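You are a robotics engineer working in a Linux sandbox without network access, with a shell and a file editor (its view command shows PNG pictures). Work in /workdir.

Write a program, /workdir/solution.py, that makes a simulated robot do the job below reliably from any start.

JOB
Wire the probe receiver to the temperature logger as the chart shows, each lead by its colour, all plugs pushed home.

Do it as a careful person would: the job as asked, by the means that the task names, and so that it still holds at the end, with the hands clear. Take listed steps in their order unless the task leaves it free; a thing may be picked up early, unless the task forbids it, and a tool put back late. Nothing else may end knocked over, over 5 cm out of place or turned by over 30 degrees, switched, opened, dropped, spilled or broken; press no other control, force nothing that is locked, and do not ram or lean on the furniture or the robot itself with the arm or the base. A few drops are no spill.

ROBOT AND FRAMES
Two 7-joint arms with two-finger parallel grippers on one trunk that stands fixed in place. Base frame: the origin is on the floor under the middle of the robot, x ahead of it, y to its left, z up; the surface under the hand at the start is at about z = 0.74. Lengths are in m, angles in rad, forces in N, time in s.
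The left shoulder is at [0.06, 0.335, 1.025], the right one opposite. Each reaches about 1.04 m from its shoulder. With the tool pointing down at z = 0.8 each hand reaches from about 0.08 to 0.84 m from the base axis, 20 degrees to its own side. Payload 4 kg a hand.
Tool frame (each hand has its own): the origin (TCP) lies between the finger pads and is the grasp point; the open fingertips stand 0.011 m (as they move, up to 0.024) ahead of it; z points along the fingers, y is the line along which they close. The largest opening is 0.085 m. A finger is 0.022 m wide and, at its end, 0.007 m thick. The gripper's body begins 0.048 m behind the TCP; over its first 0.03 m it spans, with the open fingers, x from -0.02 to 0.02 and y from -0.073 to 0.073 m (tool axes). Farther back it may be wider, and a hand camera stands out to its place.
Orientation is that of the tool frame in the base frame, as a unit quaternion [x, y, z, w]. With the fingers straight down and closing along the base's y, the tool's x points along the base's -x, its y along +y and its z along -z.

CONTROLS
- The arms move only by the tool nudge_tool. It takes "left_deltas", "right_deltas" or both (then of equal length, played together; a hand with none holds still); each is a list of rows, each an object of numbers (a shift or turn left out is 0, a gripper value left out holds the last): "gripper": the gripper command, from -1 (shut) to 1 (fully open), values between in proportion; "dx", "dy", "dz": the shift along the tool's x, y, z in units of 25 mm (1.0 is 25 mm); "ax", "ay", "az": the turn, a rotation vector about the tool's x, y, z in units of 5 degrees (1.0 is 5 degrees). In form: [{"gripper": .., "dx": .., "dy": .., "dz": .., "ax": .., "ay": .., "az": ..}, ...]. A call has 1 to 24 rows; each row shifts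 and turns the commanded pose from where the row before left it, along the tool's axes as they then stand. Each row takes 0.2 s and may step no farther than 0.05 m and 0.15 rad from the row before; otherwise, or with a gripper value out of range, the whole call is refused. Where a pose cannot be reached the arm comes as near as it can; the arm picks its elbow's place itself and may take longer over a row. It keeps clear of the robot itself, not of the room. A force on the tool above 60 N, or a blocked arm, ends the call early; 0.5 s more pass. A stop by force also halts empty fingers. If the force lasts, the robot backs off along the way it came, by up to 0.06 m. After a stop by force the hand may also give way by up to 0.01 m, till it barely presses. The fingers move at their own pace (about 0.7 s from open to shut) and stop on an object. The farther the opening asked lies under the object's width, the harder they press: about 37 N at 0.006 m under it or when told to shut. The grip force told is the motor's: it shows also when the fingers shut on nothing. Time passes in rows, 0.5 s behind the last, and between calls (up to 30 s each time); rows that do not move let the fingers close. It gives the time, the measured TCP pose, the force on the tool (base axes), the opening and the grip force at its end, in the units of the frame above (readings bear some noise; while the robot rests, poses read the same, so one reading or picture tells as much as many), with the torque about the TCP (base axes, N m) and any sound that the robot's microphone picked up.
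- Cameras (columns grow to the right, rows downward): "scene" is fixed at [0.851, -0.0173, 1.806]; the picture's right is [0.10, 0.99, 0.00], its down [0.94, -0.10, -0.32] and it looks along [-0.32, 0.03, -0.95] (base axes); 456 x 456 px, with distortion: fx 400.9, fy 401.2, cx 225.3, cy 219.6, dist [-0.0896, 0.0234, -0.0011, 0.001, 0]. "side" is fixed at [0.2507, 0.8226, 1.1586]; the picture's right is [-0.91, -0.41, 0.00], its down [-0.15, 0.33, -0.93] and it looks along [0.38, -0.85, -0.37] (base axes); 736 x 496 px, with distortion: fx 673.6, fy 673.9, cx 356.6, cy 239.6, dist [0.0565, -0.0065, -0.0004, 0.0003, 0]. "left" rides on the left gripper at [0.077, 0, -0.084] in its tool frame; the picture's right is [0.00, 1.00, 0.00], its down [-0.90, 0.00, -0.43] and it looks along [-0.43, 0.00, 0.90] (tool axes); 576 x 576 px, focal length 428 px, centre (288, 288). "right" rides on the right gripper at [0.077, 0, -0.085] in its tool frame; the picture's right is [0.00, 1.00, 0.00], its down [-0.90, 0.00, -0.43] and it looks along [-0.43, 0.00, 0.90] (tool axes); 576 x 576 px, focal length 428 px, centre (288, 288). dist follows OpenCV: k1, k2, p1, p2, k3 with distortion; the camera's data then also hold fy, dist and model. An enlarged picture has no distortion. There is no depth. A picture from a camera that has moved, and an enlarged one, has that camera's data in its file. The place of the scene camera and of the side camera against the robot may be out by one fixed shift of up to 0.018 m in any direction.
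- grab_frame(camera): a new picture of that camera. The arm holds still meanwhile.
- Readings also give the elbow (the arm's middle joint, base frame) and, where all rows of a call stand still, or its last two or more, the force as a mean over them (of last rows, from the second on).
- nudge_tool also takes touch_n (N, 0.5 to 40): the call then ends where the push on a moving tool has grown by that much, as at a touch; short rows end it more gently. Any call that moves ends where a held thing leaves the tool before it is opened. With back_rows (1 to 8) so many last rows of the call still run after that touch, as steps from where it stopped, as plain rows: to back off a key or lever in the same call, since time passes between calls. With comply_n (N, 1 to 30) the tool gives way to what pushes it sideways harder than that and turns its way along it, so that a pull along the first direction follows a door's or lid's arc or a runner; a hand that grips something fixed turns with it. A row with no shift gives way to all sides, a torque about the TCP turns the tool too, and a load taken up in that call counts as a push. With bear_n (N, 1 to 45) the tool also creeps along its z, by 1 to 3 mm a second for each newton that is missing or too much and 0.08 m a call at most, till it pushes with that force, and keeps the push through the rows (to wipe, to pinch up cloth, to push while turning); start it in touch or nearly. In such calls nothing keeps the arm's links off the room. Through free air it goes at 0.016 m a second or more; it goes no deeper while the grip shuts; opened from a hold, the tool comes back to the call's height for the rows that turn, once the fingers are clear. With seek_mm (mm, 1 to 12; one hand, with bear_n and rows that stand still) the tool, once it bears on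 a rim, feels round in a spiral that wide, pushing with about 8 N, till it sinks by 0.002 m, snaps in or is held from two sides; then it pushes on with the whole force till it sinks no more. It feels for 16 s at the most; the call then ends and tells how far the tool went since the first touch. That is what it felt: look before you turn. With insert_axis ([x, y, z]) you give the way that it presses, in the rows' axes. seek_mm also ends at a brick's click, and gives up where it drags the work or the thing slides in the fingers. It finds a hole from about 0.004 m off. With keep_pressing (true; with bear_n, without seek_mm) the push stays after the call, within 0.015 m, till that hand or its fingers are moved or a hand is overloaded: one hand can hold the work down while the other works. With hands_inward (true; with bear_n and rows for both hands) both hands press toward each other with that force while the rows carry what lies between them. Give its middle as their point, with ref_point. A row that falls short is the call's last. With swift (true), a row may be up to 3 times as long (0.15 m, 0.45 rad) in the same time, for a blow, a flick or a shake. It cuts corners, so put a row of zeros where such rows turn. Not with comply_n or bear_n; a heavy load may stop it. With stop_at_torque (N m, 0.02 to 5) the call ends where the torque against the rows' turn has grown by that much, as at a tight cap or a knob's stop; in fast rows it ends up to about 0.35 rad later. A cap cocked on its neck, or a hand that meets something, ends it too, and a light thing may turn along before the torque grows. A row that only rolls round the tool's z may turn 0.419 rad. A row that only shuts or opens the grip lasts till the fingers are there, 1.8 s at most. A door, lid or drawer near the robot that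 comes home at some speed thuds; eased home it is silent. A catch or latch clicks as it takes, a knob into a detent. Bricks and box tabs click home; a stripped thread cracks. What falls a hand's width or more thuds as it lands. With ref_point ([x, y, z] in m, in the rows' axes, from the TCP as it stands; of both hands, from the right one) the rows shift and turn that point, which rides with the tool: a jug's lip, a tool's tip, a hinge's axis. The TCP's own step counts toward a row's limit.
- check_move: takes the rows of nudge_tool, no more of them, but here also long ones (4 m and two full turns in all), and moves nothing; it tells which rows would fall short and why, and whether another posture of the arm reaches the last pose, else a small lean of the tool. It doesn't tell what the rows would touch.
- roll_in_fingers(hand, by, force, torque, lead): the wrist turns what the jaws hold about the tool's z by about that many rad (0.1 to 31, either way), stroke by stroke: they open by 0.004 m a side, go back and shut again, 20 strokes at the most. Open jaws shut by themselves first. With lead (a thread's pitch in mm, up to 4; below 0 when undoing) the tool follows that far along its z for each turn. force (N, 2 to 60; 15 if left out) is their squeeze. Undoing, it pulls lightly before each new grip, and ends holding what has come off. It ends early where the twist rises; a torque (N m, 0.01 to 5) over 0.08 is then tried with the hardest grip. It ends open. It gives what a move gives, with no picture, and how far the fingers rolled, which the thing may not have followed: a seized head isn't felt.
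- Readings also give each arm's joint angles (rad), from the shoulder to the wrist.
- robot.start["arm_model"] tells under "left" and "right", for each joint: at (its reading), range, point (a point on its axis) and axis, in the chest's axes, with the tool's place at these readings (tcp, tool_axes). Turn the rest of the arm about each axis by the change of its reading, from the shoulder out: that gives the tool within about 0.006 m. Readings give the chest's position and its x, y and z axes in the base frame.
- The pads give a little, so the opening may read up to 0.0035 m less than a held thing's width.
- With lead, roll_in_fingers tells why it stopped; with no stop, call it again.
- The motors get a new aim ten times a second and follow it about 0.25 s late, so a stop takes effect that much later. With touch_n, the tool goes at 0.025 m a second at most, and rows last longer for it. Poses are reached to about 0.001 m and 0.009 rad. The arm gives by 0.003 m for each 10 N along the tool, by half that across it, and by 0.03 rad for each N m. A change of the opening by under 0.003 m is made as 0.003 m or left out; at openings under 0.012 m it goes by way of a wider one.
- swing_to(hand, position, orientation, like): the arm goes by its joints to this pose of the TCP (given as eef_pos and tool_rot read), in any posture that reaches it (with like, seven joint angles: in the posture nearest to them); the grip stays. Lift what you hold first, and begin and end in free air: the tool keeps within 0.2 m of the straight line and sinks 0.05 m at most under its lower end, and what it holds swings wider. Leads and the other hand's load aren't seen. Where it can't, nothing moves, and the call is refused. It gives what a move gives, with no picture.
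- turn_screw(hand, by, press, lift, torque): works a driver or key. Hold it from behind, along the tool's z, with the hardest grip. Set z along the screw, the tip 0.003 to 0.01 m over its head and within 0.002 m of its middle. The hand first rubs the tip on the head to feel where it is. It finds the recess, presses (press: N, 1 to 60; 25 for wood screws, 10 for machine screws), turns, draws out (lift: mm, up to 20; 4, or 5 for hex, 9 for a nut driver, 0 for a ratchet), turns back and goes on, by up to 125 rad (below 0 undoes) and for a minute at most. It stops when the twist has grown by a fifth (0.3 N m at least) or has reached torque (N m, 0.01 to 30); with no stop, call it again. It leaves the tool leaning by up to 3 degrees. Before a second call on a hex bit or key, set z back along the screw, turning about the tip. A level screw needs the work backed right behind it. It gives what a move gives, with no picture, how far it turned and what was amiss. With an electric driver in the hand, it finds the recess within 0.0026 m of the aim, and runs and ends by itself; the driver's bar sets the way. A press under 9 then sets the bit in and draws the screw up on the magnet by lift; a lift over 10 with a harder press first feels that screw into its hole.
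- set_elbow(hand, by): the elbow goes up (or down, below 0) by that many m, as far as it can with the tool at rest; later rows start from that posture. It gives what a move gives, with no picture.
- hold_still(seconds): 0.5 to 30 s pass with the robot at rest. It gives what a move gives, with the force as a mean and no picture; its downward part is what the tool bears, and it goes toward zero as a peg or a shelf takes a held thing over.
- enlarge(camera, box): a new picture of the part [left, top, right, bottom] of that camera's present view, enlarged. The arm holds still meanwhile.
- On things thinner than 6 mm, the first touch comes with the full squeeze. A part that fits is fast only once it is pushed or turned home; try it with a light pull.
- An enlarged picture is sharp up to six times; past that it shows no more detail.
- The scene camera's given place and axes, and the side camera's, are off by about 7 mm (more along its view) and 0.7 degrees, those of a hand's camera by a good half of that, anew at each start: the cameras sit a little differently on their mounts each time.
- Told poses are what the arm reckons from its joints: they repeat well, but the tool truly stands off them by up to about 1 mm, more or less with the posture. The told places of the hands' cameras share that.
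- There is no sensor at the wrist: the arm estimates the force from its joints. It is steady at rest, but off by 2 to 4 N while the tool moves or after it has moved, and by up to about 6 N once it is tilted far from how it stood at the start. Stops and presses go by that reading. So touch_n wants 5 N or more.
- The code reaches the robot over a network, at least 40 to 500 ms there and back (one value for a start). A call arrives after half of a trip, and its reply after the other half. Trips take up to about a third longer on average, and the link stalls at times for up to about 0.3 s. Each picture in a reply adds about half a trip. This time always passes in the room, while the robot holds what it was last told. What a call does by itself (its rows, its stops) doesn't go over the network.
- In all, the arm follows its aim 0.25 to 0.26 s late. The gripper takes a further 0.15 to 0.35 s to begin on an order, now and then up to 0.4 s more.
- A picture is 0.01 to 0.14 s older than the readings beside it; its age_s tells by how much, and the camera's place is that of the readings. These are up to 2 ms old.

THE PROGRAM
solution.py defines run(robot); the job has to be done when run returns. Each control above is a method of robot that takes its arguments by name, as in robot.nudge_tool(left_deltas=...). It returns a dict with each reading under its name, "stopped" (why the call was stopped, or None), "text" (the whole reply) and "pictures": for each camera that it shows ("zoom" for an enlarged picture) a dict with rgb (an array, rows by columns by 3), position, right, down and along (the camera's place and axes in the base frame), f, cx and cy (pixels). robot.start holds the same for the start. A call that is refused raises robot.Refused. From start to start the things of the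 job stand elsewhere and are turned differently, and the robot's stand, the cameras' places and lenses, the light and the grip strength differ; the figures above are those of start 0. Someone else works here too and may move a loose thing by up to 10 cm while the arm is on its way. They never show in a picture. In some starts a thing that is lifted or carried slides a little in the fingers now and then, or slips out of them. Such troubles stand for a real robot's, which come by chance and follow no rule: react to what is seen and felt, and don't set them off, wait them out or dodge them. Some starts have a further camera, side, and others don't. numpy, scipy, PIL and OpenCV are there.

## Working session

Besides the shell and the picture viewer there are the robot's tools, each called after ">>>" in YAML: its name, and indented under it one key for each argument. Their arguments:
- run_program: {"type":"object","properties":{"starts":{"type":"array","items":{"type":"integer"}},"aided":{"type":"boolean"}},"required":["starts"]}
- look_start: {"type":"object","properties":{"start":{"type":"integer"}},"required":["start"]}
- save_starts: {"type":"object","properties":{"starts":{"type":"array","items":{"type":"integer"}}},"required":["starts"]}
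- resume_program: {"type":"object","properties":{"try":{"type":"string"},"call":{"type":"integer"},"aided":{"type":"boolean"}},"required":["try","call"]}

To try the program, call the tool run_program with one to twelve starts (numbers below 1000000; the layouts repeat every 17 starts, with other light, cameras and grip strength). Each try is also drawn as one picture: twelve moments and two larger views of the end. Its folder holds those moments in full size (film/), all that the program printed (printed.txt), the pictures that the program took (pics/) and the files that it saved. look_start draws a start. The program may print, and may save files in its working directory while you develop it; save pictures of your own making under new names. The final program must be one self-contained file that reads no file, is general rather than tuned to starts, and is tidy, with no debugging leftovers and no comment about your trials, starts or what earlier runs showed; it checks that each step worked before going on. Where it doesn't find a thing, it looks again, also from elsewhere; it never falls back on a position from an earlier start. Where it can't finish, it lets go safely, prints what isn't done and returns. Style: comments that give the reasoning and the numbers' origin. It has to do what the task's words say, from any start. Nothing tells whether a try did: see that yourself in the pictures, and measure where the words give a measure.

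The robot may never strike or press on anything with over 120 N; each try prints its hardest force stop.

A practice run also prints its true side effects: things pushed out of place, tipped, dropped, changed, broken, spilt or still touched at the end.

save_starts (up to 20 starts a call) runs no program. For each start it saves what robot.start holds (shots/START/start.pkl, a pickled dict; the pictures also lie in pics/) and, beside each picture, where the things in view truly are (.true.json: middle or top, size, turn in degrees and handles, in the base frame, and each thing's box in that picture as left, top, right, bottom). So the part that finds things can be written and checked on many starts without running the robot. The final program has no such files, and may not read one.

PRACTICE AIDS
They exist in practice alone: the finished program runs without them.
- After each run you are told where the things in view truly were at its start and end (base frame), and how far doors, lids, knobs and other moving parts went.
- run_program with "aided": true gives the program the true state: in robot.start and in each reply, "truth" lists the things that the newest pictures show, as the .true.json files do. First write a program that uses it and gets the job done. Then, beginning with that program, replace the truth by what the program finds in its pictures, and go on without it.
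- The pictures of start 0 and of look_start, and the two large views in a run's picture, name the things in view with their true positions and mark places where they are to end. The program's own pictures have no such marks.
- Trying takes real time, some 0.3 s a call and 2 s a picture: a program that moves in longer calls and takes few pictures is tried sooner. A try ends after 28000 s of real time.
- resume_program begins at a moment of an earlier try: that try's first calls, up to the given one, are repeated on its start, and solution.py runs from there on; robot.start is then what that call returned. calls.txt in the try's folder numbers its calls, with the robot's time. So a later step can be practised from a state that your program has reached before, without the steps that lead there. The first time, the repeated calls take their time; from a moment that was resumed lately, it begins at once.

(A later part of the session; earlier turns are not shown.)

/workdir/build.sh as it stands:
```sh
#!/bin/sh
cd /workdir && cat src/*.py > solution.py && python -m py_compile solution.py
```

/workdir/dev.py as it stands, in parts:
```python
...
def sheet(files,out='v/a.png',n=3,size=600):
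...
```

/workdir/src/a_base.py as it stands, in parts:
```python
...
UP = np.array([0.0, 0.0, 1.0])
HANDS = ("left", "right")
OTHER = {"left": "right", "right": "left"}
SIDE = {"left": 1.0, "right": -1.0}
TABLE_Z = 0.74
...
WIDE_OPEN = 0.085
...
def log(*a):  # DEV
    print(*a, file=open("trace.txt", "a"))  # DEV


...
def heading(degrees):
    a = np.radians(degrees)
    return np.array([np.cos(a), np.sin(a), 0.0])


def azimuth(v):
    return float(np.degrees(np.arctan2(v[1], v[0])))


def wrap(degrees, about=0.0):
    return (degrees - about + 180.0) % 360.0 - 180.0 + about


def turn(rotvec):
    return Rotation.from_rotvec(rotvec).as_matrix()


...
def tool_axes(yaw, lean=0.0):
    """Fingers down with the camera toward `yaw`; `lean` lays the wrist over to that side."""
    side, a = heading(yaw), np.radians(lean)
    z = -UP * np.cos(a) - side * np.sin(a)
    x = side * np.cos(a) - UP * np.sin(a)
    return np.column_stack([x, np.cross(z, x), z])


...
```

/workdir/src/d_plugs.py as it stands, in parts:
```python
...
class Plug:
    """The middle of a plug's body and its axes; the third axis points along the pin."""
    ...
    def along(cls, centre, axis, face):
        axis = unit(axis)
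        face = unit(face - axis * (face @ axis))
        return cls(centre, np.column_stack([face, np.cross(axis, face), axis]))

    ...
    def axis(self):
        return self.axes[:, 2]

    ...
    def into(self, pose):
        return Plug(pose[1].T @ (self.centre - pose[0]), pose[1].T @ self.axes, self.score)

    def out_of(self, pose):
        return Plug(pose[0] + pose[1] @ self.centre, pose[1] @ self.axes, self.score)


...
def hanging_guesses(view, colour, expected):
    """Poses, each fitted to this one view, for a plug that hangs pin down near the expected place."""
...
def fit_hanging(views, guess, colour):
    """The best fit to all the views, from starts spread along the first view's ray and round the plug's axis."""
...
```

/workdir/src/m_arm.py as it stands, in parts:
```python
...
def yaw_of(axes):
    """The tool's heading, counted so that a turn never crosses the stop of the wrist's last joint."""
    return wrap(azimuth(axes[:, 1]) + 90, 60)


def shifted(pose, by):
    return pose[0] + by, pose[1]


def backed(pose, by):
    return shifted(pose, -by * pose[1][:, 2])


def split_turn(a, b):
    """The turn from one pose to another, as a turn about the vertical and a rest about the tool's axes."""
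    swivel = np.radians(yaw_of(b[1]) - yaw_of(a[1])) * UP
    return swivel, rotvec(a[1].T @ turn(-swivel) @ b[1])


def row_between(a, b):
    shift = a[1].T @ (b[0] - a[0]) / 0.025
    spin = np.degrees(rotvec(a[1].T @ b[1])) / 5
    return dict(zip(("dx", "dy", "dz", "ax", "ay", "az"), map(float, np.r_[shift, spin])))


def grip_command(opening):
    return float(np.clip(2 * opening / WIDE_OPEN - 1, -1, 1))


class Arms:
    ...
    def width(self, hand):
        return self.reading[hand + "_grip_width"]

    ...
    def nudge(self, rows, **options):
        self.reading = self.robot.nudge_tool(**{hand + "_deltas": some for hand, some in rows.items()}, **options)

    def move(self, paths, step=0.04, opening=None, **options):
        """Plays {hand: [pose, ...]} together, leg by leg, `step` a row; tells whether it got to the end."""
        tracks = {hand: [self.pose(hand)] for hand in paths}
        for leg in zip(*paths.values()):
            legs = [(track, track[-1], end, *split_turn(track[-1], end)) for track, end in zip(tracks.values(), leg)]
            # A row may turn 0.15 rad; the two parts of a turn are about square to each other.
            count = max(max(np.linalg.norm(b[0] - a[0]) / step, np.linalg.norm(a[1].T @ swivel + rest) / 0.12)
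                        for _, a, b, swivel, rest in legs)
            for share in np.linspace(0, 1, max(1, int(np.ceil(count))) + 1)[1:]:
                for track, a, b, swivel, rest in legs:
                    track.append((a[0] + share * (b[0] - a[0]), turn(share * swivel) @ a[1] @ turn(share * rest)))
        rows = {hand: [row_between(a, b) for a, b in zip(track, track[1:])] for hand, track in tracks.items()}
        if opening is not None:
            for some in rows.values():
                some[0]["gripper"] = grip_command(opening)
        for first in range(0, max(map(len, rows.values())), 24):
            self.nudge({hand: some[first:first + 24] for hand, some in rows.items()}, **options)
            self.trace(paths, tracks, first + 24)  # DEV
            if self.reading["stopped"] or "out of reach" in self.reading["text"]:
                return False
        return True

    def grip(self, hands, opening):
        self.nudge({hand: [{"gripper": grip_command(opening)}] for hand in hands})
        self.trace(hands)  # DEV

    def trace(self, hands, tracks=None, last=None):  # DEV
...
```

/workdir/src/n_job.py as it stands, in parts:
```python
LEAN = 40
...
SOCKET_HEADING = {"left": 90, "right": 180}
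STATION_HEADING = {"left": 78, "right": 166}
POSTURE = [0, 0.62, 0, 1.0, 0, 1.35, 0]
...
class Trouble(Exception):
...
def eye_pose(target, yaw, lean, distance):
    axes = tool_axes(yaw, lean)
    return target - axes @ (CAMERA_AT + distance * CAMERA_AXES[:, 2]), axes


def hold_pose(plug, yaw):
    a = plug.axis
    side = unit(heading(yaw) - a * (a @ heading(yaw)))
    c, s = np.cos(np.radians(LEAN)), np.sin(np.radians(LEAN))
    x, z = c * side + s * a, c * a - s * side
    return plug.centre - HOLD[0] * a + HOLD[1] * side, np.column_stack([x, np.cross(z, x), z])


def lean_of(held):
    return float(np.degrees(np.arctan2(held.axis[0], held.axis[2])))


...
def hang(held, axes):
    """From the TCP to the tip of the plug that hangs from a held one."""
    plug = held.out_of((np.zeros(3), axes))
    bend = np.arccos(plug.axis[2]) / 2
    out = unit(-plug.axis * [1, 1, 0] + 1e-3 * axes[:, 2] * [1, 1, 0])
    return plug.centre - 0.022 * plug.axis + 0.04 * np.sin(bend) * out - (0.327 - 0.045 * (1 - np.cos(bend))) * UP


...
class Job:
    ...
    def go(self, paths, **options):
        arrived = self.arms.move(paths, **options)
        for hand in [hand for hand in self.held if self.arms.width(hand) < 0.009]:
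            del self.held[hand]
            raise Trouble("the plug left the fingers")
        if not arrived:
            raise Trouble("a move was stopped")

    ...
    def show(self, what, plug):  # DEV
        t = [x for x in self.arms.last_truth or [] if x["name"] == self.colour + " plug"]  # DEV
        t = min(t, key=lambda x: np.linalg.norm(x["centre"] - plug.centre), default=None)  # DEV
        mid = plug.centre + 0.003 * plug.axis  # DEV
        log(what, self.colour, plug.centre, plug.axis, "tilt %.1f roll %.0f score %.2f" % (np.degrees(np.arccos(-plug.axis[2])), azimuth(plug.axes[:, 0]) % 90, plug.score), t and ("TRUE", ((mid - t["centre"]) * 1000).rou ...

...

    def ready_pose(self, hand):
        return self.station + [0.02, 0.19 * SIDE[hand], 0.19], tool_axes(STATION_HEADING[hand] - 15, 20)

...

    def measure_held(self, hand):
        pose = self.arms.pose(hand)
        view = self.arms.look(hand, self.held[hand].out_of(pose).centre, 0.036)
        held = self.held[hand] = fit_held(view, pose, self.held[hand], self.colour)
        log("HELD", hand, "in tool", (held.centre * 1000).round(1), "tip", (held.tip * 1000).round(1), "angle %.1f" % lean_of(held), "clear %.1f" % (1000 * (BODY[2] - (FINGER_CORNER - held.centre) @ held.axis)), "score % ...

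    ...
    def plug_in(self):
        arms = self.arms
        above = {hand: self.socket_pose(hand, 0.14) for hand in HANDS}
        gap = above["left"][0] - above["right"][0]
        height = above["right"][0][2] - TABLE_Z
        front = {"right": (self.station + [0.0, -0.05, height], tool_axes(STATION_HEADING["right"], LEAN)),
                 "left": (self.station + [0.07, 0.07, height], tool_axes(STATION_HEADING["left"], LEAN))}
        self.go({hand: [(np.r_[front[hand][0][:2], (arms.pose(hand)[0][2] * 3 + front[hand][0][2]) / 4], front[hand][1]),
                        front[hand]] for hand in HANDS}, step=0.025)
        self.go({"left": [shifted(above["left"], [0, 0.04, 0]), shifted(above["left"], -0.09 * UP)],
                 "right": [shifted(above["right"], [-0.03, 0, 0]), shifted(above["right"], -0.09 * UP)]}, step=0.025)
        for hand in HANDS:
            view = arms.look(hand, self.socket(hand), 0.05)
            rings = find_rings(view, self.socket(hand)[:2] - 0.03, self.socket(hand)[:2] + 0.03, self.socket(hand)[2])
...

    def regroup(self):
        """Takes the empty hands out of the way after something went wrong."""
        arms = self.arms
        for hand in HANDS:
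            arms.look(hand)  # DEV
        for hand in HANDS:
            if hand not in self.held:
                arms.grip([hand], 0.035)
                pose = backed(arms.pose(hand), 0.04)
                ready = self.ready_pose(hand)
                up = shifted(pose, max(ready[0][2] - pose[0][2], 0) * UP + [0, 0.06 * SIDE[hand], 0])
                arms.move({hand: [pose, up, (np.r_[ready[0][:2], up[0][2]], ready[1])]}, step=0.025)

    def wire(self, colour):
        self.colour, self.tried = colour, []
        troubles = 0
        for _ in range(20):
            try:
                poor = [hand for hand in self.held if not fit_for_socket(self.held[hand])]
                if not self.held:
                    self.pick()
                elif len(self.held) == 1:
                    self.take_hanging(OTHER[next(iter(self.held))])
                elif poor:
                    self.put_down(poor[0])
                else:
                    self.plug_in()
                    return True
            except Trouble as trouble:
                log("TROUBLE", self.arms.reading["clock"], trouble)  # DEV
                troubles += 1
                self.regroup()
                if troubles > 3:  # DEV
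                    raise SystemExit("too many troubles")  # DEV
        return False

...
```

View /workdir/runs/015_start0/film.png

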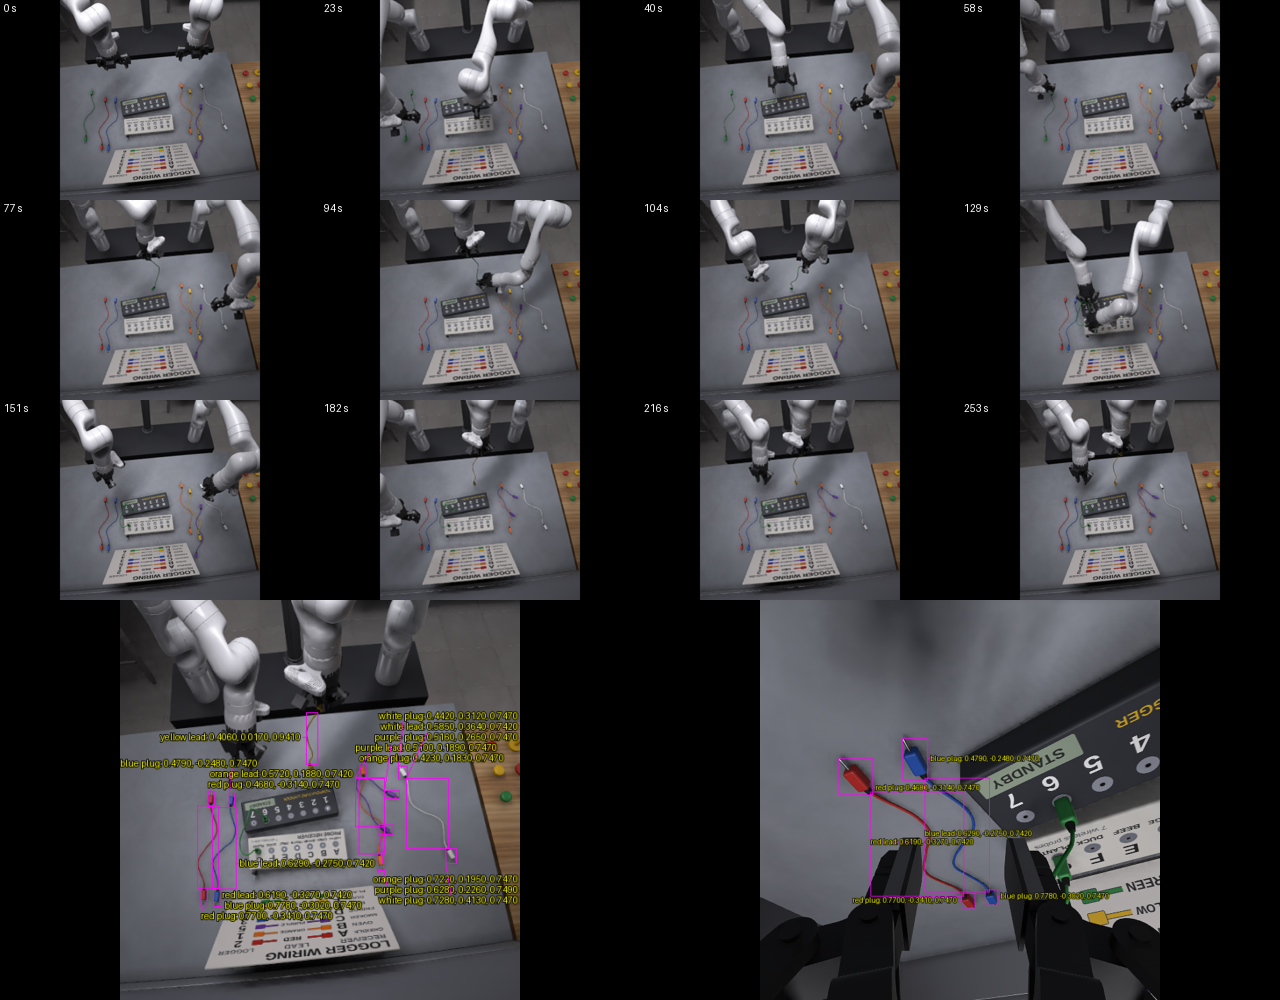

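```bash
cd /workdir && python - <<'EOF'
p='src/m_arm.py'
s=open(p).read()
old=s[s.index("    def move(self, paths"):s.index("    def grip(self, hands")]
new='''    def rows(self, paths, step):
        """Rows that play {hand: [pose, ...]} together, leg by leg; `step` is a row's length, or one for each leg."""
        tracks = {hand: [self.pose(hand)] for hand in paths}
        poses = list(zip(*paths.values()))
        for ends, length in zip(poses, np.broadcast_to(step, len(poses))):
            legs = [(track, track[-1], end, *split_turn(track[-1], end)) for track, end in zip(tracks.values(), ends)]
            # A row may turn 0.15 rad.
            count = max(max(np.linalg.norm(b[0] - a[0]) / length, np.linalg.norm(a[1].T @ swivel + rest) / 0.12)
                        for _, a, b, swivel, rest in legs)
            for share in np.linspace(0, 1, max(1, int(np.ceil(count))) + 1)[1:]:
                for track, a, b, swivel, rest in legs:
                    track.append((a[0] + share * (b[0] - a[0]), turn(share * swivel) @ a[1] @ turn(share * rest)))
        self.tracks = tracks  # DEV
        return {hand: [row_between(a, b) for a, b in zip(track, track[1:])] for hand, track in tracks.items()}

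    def can_move(self, paths):
        reply = self.robot.check_move(**{hand + "_deltas": rows[:24] for hand, rows in self.rows(paths, 0.04).items()})
        log("   CHECK", reply["text"][:300])  # DEV
        return "short by" not in reply["text"]

    def move(self, paths, step=0.04, opening=None, **options):
        """Tells whether the hands got to the end of their paths."""
        rows = self.rows(paths, step)
        if opening is not None:
            for some in rows.values():
                some[0]["gripper"] = grip_command(opening)
        for first in range(0, max(map(len, rows.values())), 24):
            self.nudge({hand: some[first:first + 24] for hand, some in rows.items()}, **options)
            self.trace(paths, self.tracks, first + 24)  # DEV
            if self.reading["stopped"] or "out of reach" in self.reading["text"]:
                return False
        return True

'''
s=s.replace(old,new)
open(p,'w').write(s)

p='src/n_job.py'
s=open(p).read()
s=s.replace('STATION_HEADING = {"left": 78, "right": 166}','STATION_HEADING = {"left": 78, "right": 184}\nHOLDING_HEADING = {"left": 50, "right": 200}')
old=s[s.index("    def ready_pose"):s.index("    def measure_held")]
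new='''    def way_in(self, hand):
        """From a hand's own side to the station, passing wide of a lead that hangs there."""
        gate = self.station + 0.16 * heading(90 if hand == "left" else 228) + 0.16 * UP
        return [(self.station + [0.03, 0.22 * SIDE[hand], 0.2], tool_axes(STATION_HEADING[hand] - 30, 10)),
                (gate, tool_axes(STATION_HEADING[hand], 15))]

    def take_hanging(self, hand):
        arms, holder, colour = self.arms, OTHER[hand], self.colour
        held, pose = self.held[holder], arms.pose(holder)
        crosswise = abs(lean_of(held)) > 70
        if crosswise:
            axes = tool_axes(40 * SIDE[holder] * np.sign(held.axis[0]))
        else:
            axes = tool_axes(HOLDING_HEADING[holder], lean_of(held) - 35)
        touching = self.station - hang(held, axes), axes
        if np.linalg.norm((pose[0] - touching[0])[:2]) > 0.12:
            top = np.r_[(pose[0] - 0.11 * crosswise * held.out_of(pose).axis)[:2], touching[0][2] + 0.12]
            top[0] = np.clip(top[0], 0.45, 0.66)
            laid_back = turn([0, -0.35 * (top[0] > 0.52), 0]) @ pose[1]
            self.go({holder: [shifted(pose, 0.05 * UP), (top - 0.14 * UP, laid_back), (top, laid_back)]}, step=0.025)
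            self.robot.grab_frame(camera="scene")  # DEV
            self.go({holder: [(np.r_[self.station[0], top[1:]], axes), shifted(touching, 0.12 * UP)]}, step=0.02)
        self.go({holder: [shifted(touching, 0.03 * UP)]}, step=0.025)
        expected = self.station + 0.055 * UP
        look = eye_pose(expected, STATION_HEADING[hand] + 17, 30, 0.24)
        self.go({hand: self.way_in(hand) + [look]}, opening=WIDE_OPEN)
        self.go({holder: [shifted(touching, rise * UP) for rise in (-0.04, -0.02, 0.01, 0.028)]}, step=(0.02, 0.005, 0.0015, 0.003))
        guesses = hanging_guesses(arms.look(hand), colour, expected)
        if not guesses or guesses[0].score < 0.5:
            raise Trouble("the hanging plug is not to be seen")
        self.show("GUESS", guesses[0])  # DEV
        first = arms.look(hand, guesses[0].centre)
        self.go({hand: [eye_pose(guesses[0].centre, STATION_HEADING[hand] - 17, 32, 0.23)]})
        plug = fit_hanging([first, arms.look(hand, guesses[0].centre)], guesses[0], colour)
        self.show("HANG", plug)  # DEV
        log("   hang miss", plug.tip - arms.pose(holder)[0] - hang(self.held[holder], arms.pose(holder)[1]), "exit", -arms.pose(holder)[1] @ self.held[holder].axis)  # DEV
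        if plug.score < 0.45 or plug.axis[2] > -0.8:
            raise Trouble("the plug does not hang free")
        off = wrap(4 * (azimuth(plug.axes[:, 0]) - STATION_HEADING[hand])) / 4
        for yaw in STATION_HEADING[hand] + np.clip(off, -18, 18) + np.array([0, 12, -12, 24, -24]):
            pose = hold_pose(plug, yaw)
            path = [shifted(pose, 0.06 * heading(yaw) + 0.02 * UP), shifted(pose, 0.03 * heading(yaw)), pose]
            if arms.can_move({hand: path}):
                break
        self.go({hand: path[:2]}, opening=0.04)
        self.go({hand: [pose]}, step=0.01)
        arms.grip([hand], 0)
        if not 0.011 < arms.width(hand) < 0.02:
            raise Trouble("the fingers missed the plug")
        held = plug.into(arms.pose(hand))
        self.held[hand] = Plug.along(held.centre * [1, 0, 1], held.axis * [1, 0, 1], np.array([0, 1.0, 0]))
        self.measure_held(hand)

'''
s=s.replace(old,new)
old=s[s.index("    def regroup"):s.index("    def wire(")]
new='''    def regroup(self):
        """Takes the empty hands out of the way after something went wrong."""
        arms = self.arms
        for hand in HANDS:
            arms.look(hand)  # DEV
        for hand in HANDS:
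            if hand not in self.held:
                arms.grip([hand], 0.035)
                pose = backed(arms.pose(hand), 0.04)
                way_out = self.way_in(hand)[::-1]
                if np.linalg.norm((pose[0] - self.station)[:2]) < 0.13 and pose[0][2] < TABLE_Z + 0.2:
                    path = [pose, shifted(pose, 0.04 * heading(yaw_of(pose[1])))] + way_out
                else:
                    up = shifted(pose, max(TABLE_Z + 0.24 - pose[0][2], 0) * UP)
                    path = [pose, up, (np.r_[way_out[1][0][:2], up[0][2]], way_out[1][1])]
                arms.move({hand: path}, step=0.025)

'''
s=s.replace(old,new)
s=s.replace('''"right": (self.station + [0.0, -0.05, height], tool_axes(STATION_HEADING["right"], LEAN))''','''"right": (self.station + [0.01, -0.04, height], tool_axes(175, LEAN))''')
open(p,'w').write(s)
EOF
./build.sh
```

```text
(no output)
```

>>> run_program:
  starts: [0,1,3]

```text
start 0: the program ran to its end; ended at 368 s after 201 calls; force stops 0; side effects: white lead b is still touched; white lead is still touched; picture: runs/016_start0/film.png
truly, at the start (base frame, m): red lead middle [0.619, -0.327, 0.742]; red plug middle [0.77, -0.341, 0.747], turned -95.0 degrees; red plug middle [0.468, -0.314, 0.747], turned -95.0 degrees; orange lead middle [0.575, 0.19, 0.742]; orange plug middle [0.726, 0.196, 0.747], turned -88.0 degrees; orange plug middle [0.423, 0.183, 0.747], turned -88.0 degrees; purple lead middle [0.725, 0.249, 0.743]; purple plug middle [0.87, 0.205, 0.747], turned -108.0 degrees; purple plug middle [0.576, 0.286, 0.747], turned -102.0 degrees; blue lead middle [0.629, -0.275, 0.742]; blue plug middle [0.778, -0.302, 0.747], turned -100.0 degrees; blue plug middle [0.479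, -0.248, 0.747], turned -100.0 degrees; white lead middle [0.585, 0.363, 0.742]; white plug middle [0.728, 0.413, 0.747], turned -71.0 degrees; white plug middle [0.443, 0.312, 0.747], turned -71.0 degrees; yellow lead middle [0.619, 0.237, 0.743]
truly, at the end (base frame, m): red lead middle [0.619, -0.327, 0.742]; red plug middle [0.77, -0.341, 0.747], turned -95.0 degrees; red plug middle [0.468, -0.314, 0.747], turned -95.0 degrees; orange lead middle [0.575, 0.19, 0.742]; orange plug middle [0.726, 0.196, 0.747], turned -89.0 degrees; orange plug middle [0.423, 0.183, 0.747], turned -88.0 degrees; purple lead middle [0.641, 0.201, 0.745]; purple plug middle [0.785, 0.209, 0.747], turned -78.0 degrees; purple plug middle [0.557, 0.281, 0.747], turned -158.0 degrees; blue lead middle [0.629, -0.275, 0.742]; blue plug middle [0.778, -0.302, 0.747], turned -100.0 degrees; blue plug middle [0.479, -0.248, 0.747], turned -100.0 degrees; white lead middle [0.411, 0.0, 0.957]; white plug middle [0.412, -0.015, 0.797], turned -139.0 degrees; white plug middle [0.368, 0.054, 1.081], turned -130.0 degrees; yellow lead middle [0.626, -0.139, 0.862]
EXIT too many troubles

start 1: the program ran to its end; ended at 372 s after 197 calls; force stops 1, the hardest at 65 N; side effects: white lead b is still touched; white lead is still touched; picture: runs/016_start1/film.png
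truly, at the start (base frame, m): red lead middle [0.549, -0.399, 0.742]; red plug middle [0.69, -0.345, 0.747], turned -69.0 degrees; red plug middle [0.407, -0.454, 0.747], turned -69.0 degrees; orange lead middle [0.552, 0.213, 0.743]; orange plug middle [0.703, 0.211, 0.747], turned -92.0 degrees; orange plug middle [0.401, 0.214, 0.747], turned -91.0 degrees; purple lead middle [0.733, 0.251, 0.749]; purple plug middle [0.884, 0.247, 0.747], turned -92.0 degrees; purple plug middle [0.581, 0.257, 0.747], turned -92.0 degrees; blue lead middle [0.538, -0.236, 0.743]; blue plug middle [0.686, -0.271, 0.747], turned -105.0 degrees; blue plug middle [0.39, -0.202, 0.747], turned -103.0 degrees; white lead middle [0.75, 0.363, 0.742]; white plug middle [0.897, 0.328, 0.747], turned -103.0 degrees; white plug middle [0.602, 0.397, 0.747], turned -103.0 degrees; yellow lead middle [0.662, 0.254, 0.743]
truly, at the end (base frame, m): red lead middle [0.549, -0.399, 0.742]; red plug middle [0.69, -0.345, 0.747], turned -69.0 degrees; red plug middle [0.407, -0.454, 0.747], turned -69.0 degrees; orange lead middle [0.593, 0.245, 0.748]; orange plug middle [0.742, 0.251, 0.749], turned -91.0 degrees; orange plug middle [0.443, 0.227, 0.747], turned -79.0 degrees; purple lead middle [0.735, 0.261, 0.745]; purple plug middle [0.884, 0.245, 0.747], turned -98.0 degrees; purple plug middle [0.582, 0.258, 0.747], turned -84.0 degrees; blue lead middle [0.538, -0.25, 0.742]; blue plug middle [0.685, -0.295, 0.747], turned -110.0 degrees; blue plug middle [0.391, -0.204, 0.747], turned -110.0 degrees; white lead middle [0.401, 0.008, 0.955]; white plug middle [0.403, -0.001, 0.793], turned -149.0 degrees; white plug middle [0.369, 0.055, 1.081], turned -130.0 degrees; yellow lead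 middle [0.617, -0.141, 0.861]
EXIT too many troubles

start 3: the program ran to its end; ended at 365 s after 189 calls; force stops 0; side effects: white lead b is still touched; white lead is still touched; picture: runs/016_start3/film.png
truly, at the start (base frame, m): red lead middle [0.721, -0.292, 0.743]; red plug middle [0.872, -0.288, 0.747], turned -90.0 degrees; red plug middle [0.57, -0.296, 0.747], turned -89.0 degrees; orange lead middle [0.633, 0.155, 0.743]; orange plug middle [0.78, 0.173, 0.747], turned -78.0 degrees; orange plug middle [0.484, 0.112, 0.747], turned -78.0 degrees; purple lead middle [0.778, 0.349, 0.742]; purple plug middle [0.926, 0.392, 0.747], turned -77.0 degrees; purple plug middle [0.631, 0.323, 0.747], turned -77.0 degrees; blue lead middle [0.596, -0.2, 0.742]; blue plug middle [0.746, -0.223, 0.747], turned -99.0 degrees; blue plug middle [0.446, -0.176, 0.747], turned -99.0 degrees; white lead middle [0.654, 0.377, 0.742]; white plug middle [0.805, 0.389, 0.747], turned -86.0 degrees; white plug middle [0.503, 0.365, 0.747], turned -86.0 degrees; yellow lead middle [0.591, 0.3, 0.742]
truly, at the end (base frame, m): red lead middle [0.45, -0.189, 0.748]; red plug middle [0.406, -0.256, 0.747], turned -176.0 degrees; red plug middle [0.561, -0.263, 0.747], turned 29.0 degrees; orange lead middle [0.633, 0.156, 0.743]; orange plug middle [0.78, 0.173, 0.747], turned -78.0 degrees; orange plug middle [0.484, 0.109, 0.747], turned -73.0 degrees; purple lead middle [0.778, 0.349, 0.742]; purple plug middle [0.926, 0.392, 0.747], turned -77.0 degrees; purple plug middle [0.631, 0.323, 0.747], turned -77.0 degrees; blue lead middle [0.596, -0.2, 0.742]; blue plug middle [0.746, -0.223, 0.747], turned -99.0 degrees; blue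 plug middle [0.446, -0.176, 0.747], turned -99.0 degrees; white lead middle [0.449, -0.001, 0.961]; white plug middle [0.45, -0.021, 0.8], turned -145.0 degrees; white plug middle [0.41, 0.055, 1.084], turned -130.0 degrees; yellow lead middle [0.67, -0.084, 0.859]
EXIT too many troubles
```

```bash
cd /workdir; for s in 0 1 3; do echo "#### $s"; grep -v "^   t \|^   pic\|^LYING\|^CLOSE\|aim miss\|the commanded pose is now" runs/016_start$s/trace.txt | cut -c1-200 | sed -n '3,60p'; done | head -150
```

```text
#### 0
===== green 47.3
GUESS green [0.4067 0.0255 0.795 ] [ 0.0978 -0.1023 -0.9899] tilt 8.1 roll 59 score 0.98 None
HANG green [0.4059 0.0287 0.7971] [ 0.0993 -0.1234 -0.9874] tilt 9.1 roll 59 score 0.97 None
   hang miss [-0.0016  0.0055  0.002 ] exit [0.7659 0.6428 0.014 ]
   CHECK every row is in reach
HELD left in tool [ 4.3 -0.4 15.7] tip [21.9 -0.2 37.4] angle 38.9 clear 3.3 score 0.96 width 0.014 True
GUESS green [0.4333 0.0118 0.8044] [-0.2303  0.0837 -0.9695] tilt 14.2 roll 40 score 0.94 None
HANG green [0.4371 0.013  0.8007] [-0.3045  0.0671 -0.9501] tilt 18.2 roll 46 score 0.94 None
   hang miss [ 0.0186 -0.0045  0.0059] exit [-0.3747 -0.4351  0.8187]
   CHECK every row is in reach
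HELD right in tool [ 1.5  0.5 19.8] tip [18.3  0.2 42.2] angle 36.9 clear 4.9 score 0.95 width 0.014 True
RING left [('receiver', array([-0.5, -0.6,  0. ]))]
HELD left in tool [ 4.1 -0.8 15.8] tip [21.8 -0.7 37.5] angle 39.2 clear 3.3 score 0.95 width 0.014 True
RING right [('logger', array([-0.5,  0.2,  0. ]))]
HELD right in tool [ 1.7  0.5 20.1] tip [18.7  0.3 42.4] angle 37.4 clear 5.3 score 0.99 width 0.014 True
SEAT left tip [ -0.3  -2.2 -15.1] turned [-1.5 -0.2 -0.3] True
SEAT right tip [  4.7   0.5 -18. ] turned [ 0.8 -9.  -0.8] True
===== yellow 157.2
GUESS yellow [0.4088 0.0131 0.7953] [ 0.0803  0.137  -0.9873] tilt 9.1 roll 39 score 0.92 None
HANG yellow [0.4075 0.0139 0.7948] [ 0.0887  0.1419 -0.9859] tilt 9.6 roll 38 score 0.93 None
   hang miss [-0.0002 -0.002  -0.0003] exit [ 0.7613 -0.6483  0.0122]
   CHECK right hand would fall short: row 6 (row 6: joint 4 at its end (1 is at the shoulder); short by 0.006 m and 0.052 rad; another posture of the arm reaches the last pose)
   CHECK right hand would fall short: row 7, 8 (row 7: joint 4 at its end (1 is at the shoulder); short by 0.008 m and 0.087 rad; another posture of the arm reaches the last pose)
   CHECK every row is in reach
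HELD right in tool [ 0.4  0.  20.2] tip [16.6  0.1 43.1] angle 35.3 clear 4.8 score 0.97 width 0.014 True
GUESS yellow [0.4032 0.0266 0.7935] [-0.1996  0.3078 -0.9303] tilt 21.5 roll 59 score 0.97 None
HANG yellow [0.4031 0.0275 0.794 ] [-0.1964  0.2934 -0.9356] tilt 20.7 roll 54 score 0.96 None
   hang miss [-0.0119  0.0157  0.0008] exit [0.5387 0.1955 0.8195]
   CHECK every row is in reach
HELD left in tool [ 4.7 -0.3 16. ] tip [22.2 -0.5 37.9] angle 38.5 clear 3.8 score 0.97 width 0.014 True
RING left [('receiver', array([-0.4, -0.5,  0. ]))]
HELD left in tool [ 5.2 -1.  15.9] tip [22.7 -1.2 37.8] angle 38.8 clear 4.1 score 0.92 width 0.014 True
RING right [('logger', array([-0.2,  0.2,  0. ])), ('receiver', array([-17.5,  19.9,   0. ]))]
HELD right in tool [-0.4  0.3 20. ] tip [16.4  0.4 42.4] angle 36.8 clear 4.0 score 0.91 width 0.014 True
SEAT left tip [ -0.4  -1.  -14.2] turned [-1.6  0.1 -0.5] True
SEAT right tip [  2.9   0.7 -16.6] turned [ 0.9 -6.8  0.2] True
===== white 268.2
GUESS white [ 0.4298 -0.0396  0.8912] [-0.1723  0.2217 -0.9598] tilt 16.3 roll 87 score 0.66 None
HANG white [ 0.4394 -0.0368  0.8893] [-0.1911  0.18   -0.9649] tilt 15.2 roll 28 score 0.34 None
   hang miss [ 0.0244 -0.0519  0.0951] exit [ 0.765  -0.6439  0.009 ]
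TROUBLE 311.5 the plug does not hang free
GUESS white [ 0.5186 -0.0387  0.8323] [-0.1956  0.3126 -0.9295] tilt 21.6 roll 69 score 0.59 None
   NOTE 330.8 ['right hand out of reach, approached as far as the arm can: row 5 (row 5: the arm would meet the other arm; short by 0.008 m and 0.052 rad)']
TROUBLE 330.8 a move was stopped
   NOTE 333.2 ['right hand out of reach, approached as far as the arm can: row 1 (row 1: the arm would meet the other arm; short by 0.015 m and 0.0 rad)']
GUESS white [ 0.5256 -0.0366  0.8302] [-0.0977  0.3965 -0.9128] tilt 24.1 roll 65 score 0.64 None
   NOTE 348.4 ['right hand out of reach, approached as far as the arm can: row 5 (row 5: the arm would meet the other arm; short by 0.014 m and 0.07 rad)']
TROUBLE 348.4 a move was stopped
   NOTE 350.9 ['right hand out of reach, approached as far as the arm can: row 1 (row 1: the arm would meet the other arm; short by 0.009 m and 0.0 rad)']
GUESS white [ 0.5181 -0.0379  0.8318] [-0.1313  0.4385 -0.8891] tilt 27.2 roll 67 score 0.60 None
   NOTE 365.8 ['right hand out of reach, approached as far as the arm can: row 5 (row 5: the arm would meet the other arm; short by 0.009 m and 0.052 rad)']
TROUBLE 365.8 a move was stopped
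   NOTE 368.4 ['right hand out of reach, approached as far as the arm can: row 1 (row 1: the arm would meet the other arm; short by 0.006 m and 0.0 rad)']
EXIT too many troubles
#### 1
===== green 48.5
GUESS green [0.4069 0.0246 0.7948] [ 0.0974 -0.1134 -0.9888] tilt 8.6 roll 58 score 0.98 None
HANG green [0.406  0.028  0.7969] [ 0.097  -0.1308 -0.9867] tilt 9.4 roll 56 score 0.97 None
   hang miss [-0.0013  0.0042  0.0017] exit [0.7645 0.6418 0.0611]
   CHECK every row is in reach
HELD left in tool [ 4.5 -0.2 15.8] tip [22.2 -0.3 37.4] angle 39.3 clear 3.5 score 0.95 width 0.014 True
GUESS green [0.4366 0.0139 0.802 ] [-0.2582  0.1045 -0.9604] tilt 16.2 roll 51 score 0.92 None
HANG green [0.439  0.0137 0.8002] [-0.3196  0.0842 -0.9438] tilt 19.3 roll 47 score 0.94 None
   hang miss [ 0.0196 -0.0038  0.0058] exit [-0.3594 -0.4444  0.8206]
   CHECK every row is in reach
HELD right in tool [ 3.9 -0.2 17. ] tip [21.3  0.1 38.9] angle 38.5 clear 4.1 score 0.84 width 0.0184 True
RING left [('receiver', array([0.3, 0.8, 0. ]))]
HELD left in tool [ 4.7  0.2 17.5] tip [22.7  0.2 38.9] angle 40.2 clear 5.0 score 0.93 width 0.014 True
RING right [('logger', array([ 0.3, -0.4,  0. ]))]
HELD right in tool [ 3.8 -0.8 17.1] tip [21.5 -0.5 38.8] angle 39.2 clear 4.1 score 0.89 width 0.0184 True
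SEAT left tip [  0.   -0.9 -16. ] turned [-0.9 -0.1 -0.2] True
SEAT right tip [  0.9  -0.7 -14.4] turned [-0.5 -3.3 -0.7] True
===== yellow 159.4
GUESS yellow [0.4037 0.0112 0.7991] [ 0.1051  0.1403 -0.9845] tilt 10.1 roll 31 score 0.91 None
HANG yellow [0.4081 0.0121 0.7964] [ 0.1006  0.134  -0.9859] tilt 9.6 roll 32 score 0.93 None
   hang miss [ 0.0005 -0.0043  0.0009] exit [ 0.7609 -0.6461  0.0594]
   CHECK right hand would fall short: row 6 (row 6: joint 4 at its end (1 is at the shoulder); short by 0.006 m and 0.052 rad; another posture of the arm reaches the last pose)
   CHECK right hand would fall short: row 7, 8 (row 7: joint 4 at its end (1 is at the shoulder); short by 0.009 m and 0.087 rad; another posture of the arm reaches the last pose)
   CHECK every row is in reach
HELD right in tool [ 4.9 -0.2 15.9] tip [22.3 -0.3 37.8] angle 38.4 clear 3.9 score 0.88 width 0.018 True
GUESS yellow [0.4034 0.0283 0.7945] [-0.1076  0.3319 -0.9372] tilt 20.4 roll 44 score 0.96 None
HANG yellow [0.4023 0.0317 0.7947] [-0.1117  0.3271 -0.9383] tilt 20.2 roll 46 score 0.94 None
   hang miss [-0.0105  0.0204  0.0004] exit [0.5371 0.2033 0.8186]
   CHECK every row is in reach
HELD left in tool [ 4.1 -0.1 16.7] tip [21.3  0.1 38.8] angle 38.0 clear 4.0 score 0.93 width 0.014 True
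RING left [('receiver', array([0.3, 0.1, 0. ]))]
HELD left in tool [ 4.1  0.3 18.2] tip [22.1  0.3 39.6] angle 40.0 clear 5.1 score 0.91 width 0.014 True
RING right [('logger', array([ 0.3, -0.3,  0. ]))]
HELD right in tool [ 3.8 -0.2 17.3] tip [21.  -0.4 39.4] angle 38.0 clear 4.3 score 0.96 width 0.014 True
SEAT left tip [  0.1  -0.7 -14.7] turned [-1.   0.1 -0.8] True
SEAT right tip [  0.2  -0.5 -13.4] turned [-0.1 -2.3 -0.3] True
===== white 271.8
GUESS white [ 0.4662 -0.0372  0.836 ] [ 0.1291 -0.1295 -0.9831] tilt 10.5 roll 24 score 0.69 None
HANG white [ 0.4827 -0.0359  0.8287] [ 0.0357 -0.1279 -0.9911] tilt 7.6 roll 12 score 0.32 None
   hang miss [ 0.0736 -0.0586  0.0336] exit [ 0.7631 -0.646   0.0162]
TROUBLE 318.5 the plug does not hang free
GUESS white [0.4571 0.0207 0.8819] [-0.0006  0.1373 -0.9905] tilt 7.9 roll 22 score 0.51 None
HANG white [0.4637 0.0234 0.8801] [-0.1825  0.0822 -0.9798] tilt 11.5 roll 22 score 0.36 None
   hang miss [0.0423 0.0002 0.0798] exit [ 0.7724 -0.635   0.0148]
TROUBLE 339.5 the plug does not hang free
   NOTE 345.9 ['stops so far: 1, the hardest at 65 N']
   NOTE 347.4 ['right hand out of reach, approached as far as the arm can: row 1 (row 1: the arm would meet the other arm; short by 0.027 m and 0.052 rad)', 'stops so far: 1, the hardest at 65 N']
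TROUBLE 347.4 a move was stopped
   NOTE 349.5 ['stops so far: 1, the hardest at 65 N']
   NOTE 352.1 ['stops so far: 1, the hardest at 65 N']
   NOTE 353.0 ['stops so far: 1, the hardest at 65 N']
   NOTE 356.8 ['stops so far: 1, the hardest at 65 N']
   NOTE 362.3 ['stops so far: 1, the hardest at 65 N']
   NOTE 365.5 ['stops so far: 1, the hardest at 65 N']
GUESS white [ 0.5236 -0.0348  0.8649] [-0.1992  0.2031 -0.9587] tilt 16.5 roll 70 score 0.65 None
   NOTE 368.6 ['right hand out of reach, approached as far as the arm can: row 4 (row 4: the arm would meet the other arm; short by 0.003 m and 0.017 rad)', 'stops so far: 1, the hardest at 65 N']
TROUBLE 368.6 a move was stopped
   NOTE 370.5 ['stops so far: 1, the hardest at 65 N']
#### 3
{'blue': {'receiver': 3, 'logger': 2}, 'green': {'receiver': 6, 'logger': 5}, 'orange': {'receiver': 1, 'logger': 0}, 'purple': {'receiver': 2, 'logger': 4}, 'red': {'receiver': 0, 'logger': 1}, 'whit
===== green 48.7
GUESS green [0.444  0.022  0.7944] [ 0.0912 -0.1126 -0.9894] tilt 8.3 roll 60 score 0.98 None
HANG green [0.4464 0.0282 0.7955] [ 0.1041 -0.1062 -0.9889] tilt 8.6 roll 60 score 0.98 None
   hang miss [-0.0023  0.005  -0.0001] exit [0.7657 0.6429 0.0181]
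   CHECK every row is in reach
HELD left in tool [ 2.8 -1.6 17.8] tip [20.1 -1.3 39.8] angle 38.2 clear 4.0 score 0.97 width 0.014 True
GUESS green [0.4783 0.0123 0.802 ] [-0.3103  0.1207 -0.9429] tilt 19.4 roll 53 score 0.98 None
HANG green [0.4797 0.0114 0.7997] [-0.3567  0.1085 -0.9279] tilt 21.9 roll 44 score 0.97 None
   hang miss [ 0.0188 -0.0051  0.0066] exit [-0.3765 -0.4347  0.8181]
   CHECK every row is in reach
HELD right in tool [ 2.6 -0.8 19. ] tip [20.  -0.6 41. ] angle 38.4 clear 4.9 score 0.98 width 0.014 True
RING left [('receiver', array([-0.3, -0.5,  0. ]))]
HELD left in tool [ 2.1 -1.  18.6] tip [18.6 -0.7 41.2] angle 36.2 clear 4.4 score 0.92 width 0.014 True
RING right [('logger', array([ 0.1, -0.5,  0. ]))]
HELD right in tool [ 3.  -0.8 19. ] tip [20.4 -0.6 41. ] angle 38.4 clear 5.1 score 0.99 width 0.014 True
SEAT left tip [  0.1  -2.4 -14.9] turned [-1.5  0.5 -0.4] True
SEAT right tip [  2.5  -0.8 -18.6] turned [ 0.2 -4.3 -0.8] True
===== yellow 161.2
GUESS yellow [0.4452 0.0088 0.7942] [ 0.0113  0.0716 -0.9974] tilt 4.2 roll 21 score 0.94 None
HANG yellow [0.4436 0.0082 0.7952] [ 0.0272  0.0788 -0.9965] tilt 4.8 roll 21 score 0.94 None
   hang miss [-0.0065 -0.0087 -0.0008] exit [ 0.7609 -0.6486  0.019 ]
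   CHECK every row is in reach
HELD right in tool [ 4.3 -0.2 17. ] tip [22.1 -0.4 38.6] angle 39.4 clear 4.3 score 0.91 width 0.014 True
GUESS yellow [0.4376 0.0338 0.7977] [-0.1369  0.3718 -0.9182] tilt 23.3 roll 82 score 0.95 None
HANG yellow [0.4377 0.0337 0.7977] [-0.1325  0.3501 -0.9273] tilt 22.0 roll 79 score 0.94 None
   hang miss [-0.0174  0.0236  0.0044] exit [0.5385 0.2006 0.8184]
   CHECK every row is in reach
HELD left in tool [ 4.1 -1.3 17.8] tip [21.7 -0.8 39.6] angle 39.1 clear 4.8 score 0.96 width 0.014 True
RING left [('receiver', array([ 0.1, -0.4,  0. ]))]
HELD left in tool [ 4.1 -0.8 18.2] tip [21.8 -0.5 39.8] angle 39.5 clear 5.1 score 0.82 width 0.014 True
RING right [('logger', array([ 0.9, -0.7,  0. ]))]
HELD right in tool [ 4.5 -0.8 16.7] tip [22.  -0.9 38.5] angle 38.7 clear 4.2 score 0.94 width 0.014 True
SEAT left tip [  0.3  -1.6 -18.4] turned [-3.4  0.1 -0.5] True
SEAT right tip [  2.1  -1.1 -17.8] turned [ 0.  -4.  -0.4] True
```

```bash
cd /workdir && ls runs/016_start0/pics | grep png | tr '\n' ' '; echo; grep -v "^   pic" runs/016_start1/trace.txt | cut -c1-250 | sed -n '/TROUBLE 339.5/,$p' | head -16
```

```text
000_left.png 000_right.png 000_scene.png 000_side.png 006_left.png 009_left.png 011_left.png 015_right.png 018_right.png 020_right.png 023_right.png 025_right.png 027_right.png 031_left.png 032_right.png 035_zoom.png 041_scene.png 051_left.png 052_zoom.png 055_zoom.png 061_zoom.png 073_right.png 074_zoom.png 076_zoom.png 082_zoom.png 086_zoom.png 087_zoom.png 088_zoom.png 089_zoom.png 099_zoom.png 100_zoom.png 104_scene.png 106_left.png 107_right.png 110_zoom.png 116_scene.png 125_right.png 126_zoom.png 128_zoom.png 135_zoom.png 145_left.png 146_zoom.png 148_zoom.png 154_zoom.png 157_zoom.png 158_zoom.png 159_zoom.png 160_zoom.png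 170_zoom.png 171_zoom.png 174_scene.png 176_left.png 177_right.png 179_zoom.png 185_scene.png 194_right.png 195_zoom.png 197_zoom.png 198_left.png 199_right.png 207_right.png 208_zoom.png 210_left.png 211_right.png 219_right.png 220_zoom.png 222_left.png 223_right.png 231_right.png 232_zoom.png 234_left.png 235_right.png 
TROUBLE 339.5 the plug does not hang free
   t 342.6 right [0.3727 0.0353 0.968 ]  F [-8.6, -11.7, -10.8] w 0.0353 q [ 0.87  0.46 -0.48  1.76  0.89  1.12  1.14]
   t 345.0 right [ 0.3833 -0.0431  1.0104] [-56.7 156.9   8.7] F [-1.3, -1.1, 0.3] w 0.0353 q [ 0.7   0.32 -0.5   1.79  0.74  1.19  1.35]
   NOTE 345.0 ['stops so far: 1, the hardest at 65 N', 'stopped in row 9 (right hand): the force on the tool passed its limit at 65 N (the readings are from after the stop); the commanded pose is now the measured one']
   t 345.9 left [0.373  0.0533 1.1056] [1.5 1.  0.6] F [3.7, 1.0, 1.4] w 0.014 q [ 0.34  0.3  -0.52  1.36  0.14  1.53 -0.17]
   NOTE 345.9 ['stops so far: 1, the hardest at 65 N']
   t 347.4 right [ 0.3848 -0.05    1.0061] [ 57.9 -38.1 109.3] F [-2.3, -1.3, 0.5] w 0.0851 q [ 0.67  0.3  -0.5   1.8   0.72  1.16  1.37]
   NOTE 347.4 ['right hand out of reach, approached as far as the arm can: row 1 (row 1: the arm would meet the other arm; short by 0.027 m and 0.052 rad)', 'stops so far: 1, the hardest at 65 N']
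TROUBLE 347.4 a move was stopped
   t 349.5 right [ 0.3846 -0.0498  1.0062]  F [-1.9, -1.6, -0.1] w 0.0347 q [ 0.67  0.3  -0.5   1.81  0.72  1.15  1.37]
   NOTE 349.5 ['stops so far: 1, the hardest at 65 N']
   t 352.1 right [ 0.4406 -0.2004  1.0412] [ 0.6 -0.4 -0.1] F [-0.1, -0.1, 0.5] w 0.0347 q [ 0.12  0.18 -0.37  1.7   0.22  1.18  2.13]
   NOTE 352.1 ['stops so far: 1, the hardest at 65 N']
   t 353.0 left [0.3717 0.0519 1.1049] [ 0.2 -0.4 -0.1] F [-1.7, 1.2, 0.0] w 0.014 q [ 0.35  0.29 -0.52  1.36  0.14  1.52 -0.17]
   NOTE 353.0 ['stops so far: 1, the hardest at 65 N']
   t 356.8 right [ 0.3277 -0.0126  0.8968] [ 0.8 -0.7 -0. ] F [-1.4, 1.3, 0.2] w 0.0851 q [ 0.88  0.31 -0.3   2.27  1.2   0.49  1.28]
```

```bash
cd /workdir && python -c "
from dev import *
P='runs/016_start0/pics/'
sheet([P+f+'.png' for f in ['194_right','157_zoom','158_zoom','159_zoom','160_zoom','170_zoom','171_zoom','174_scene']]+['runs/016_start1/pics/'+sorted(f for f in __import__('os').listdir('runs/016_start1/pics') if f.endswith('right.png'))[-2]],n=3,size=520)
"
```

```text
(no output)
```

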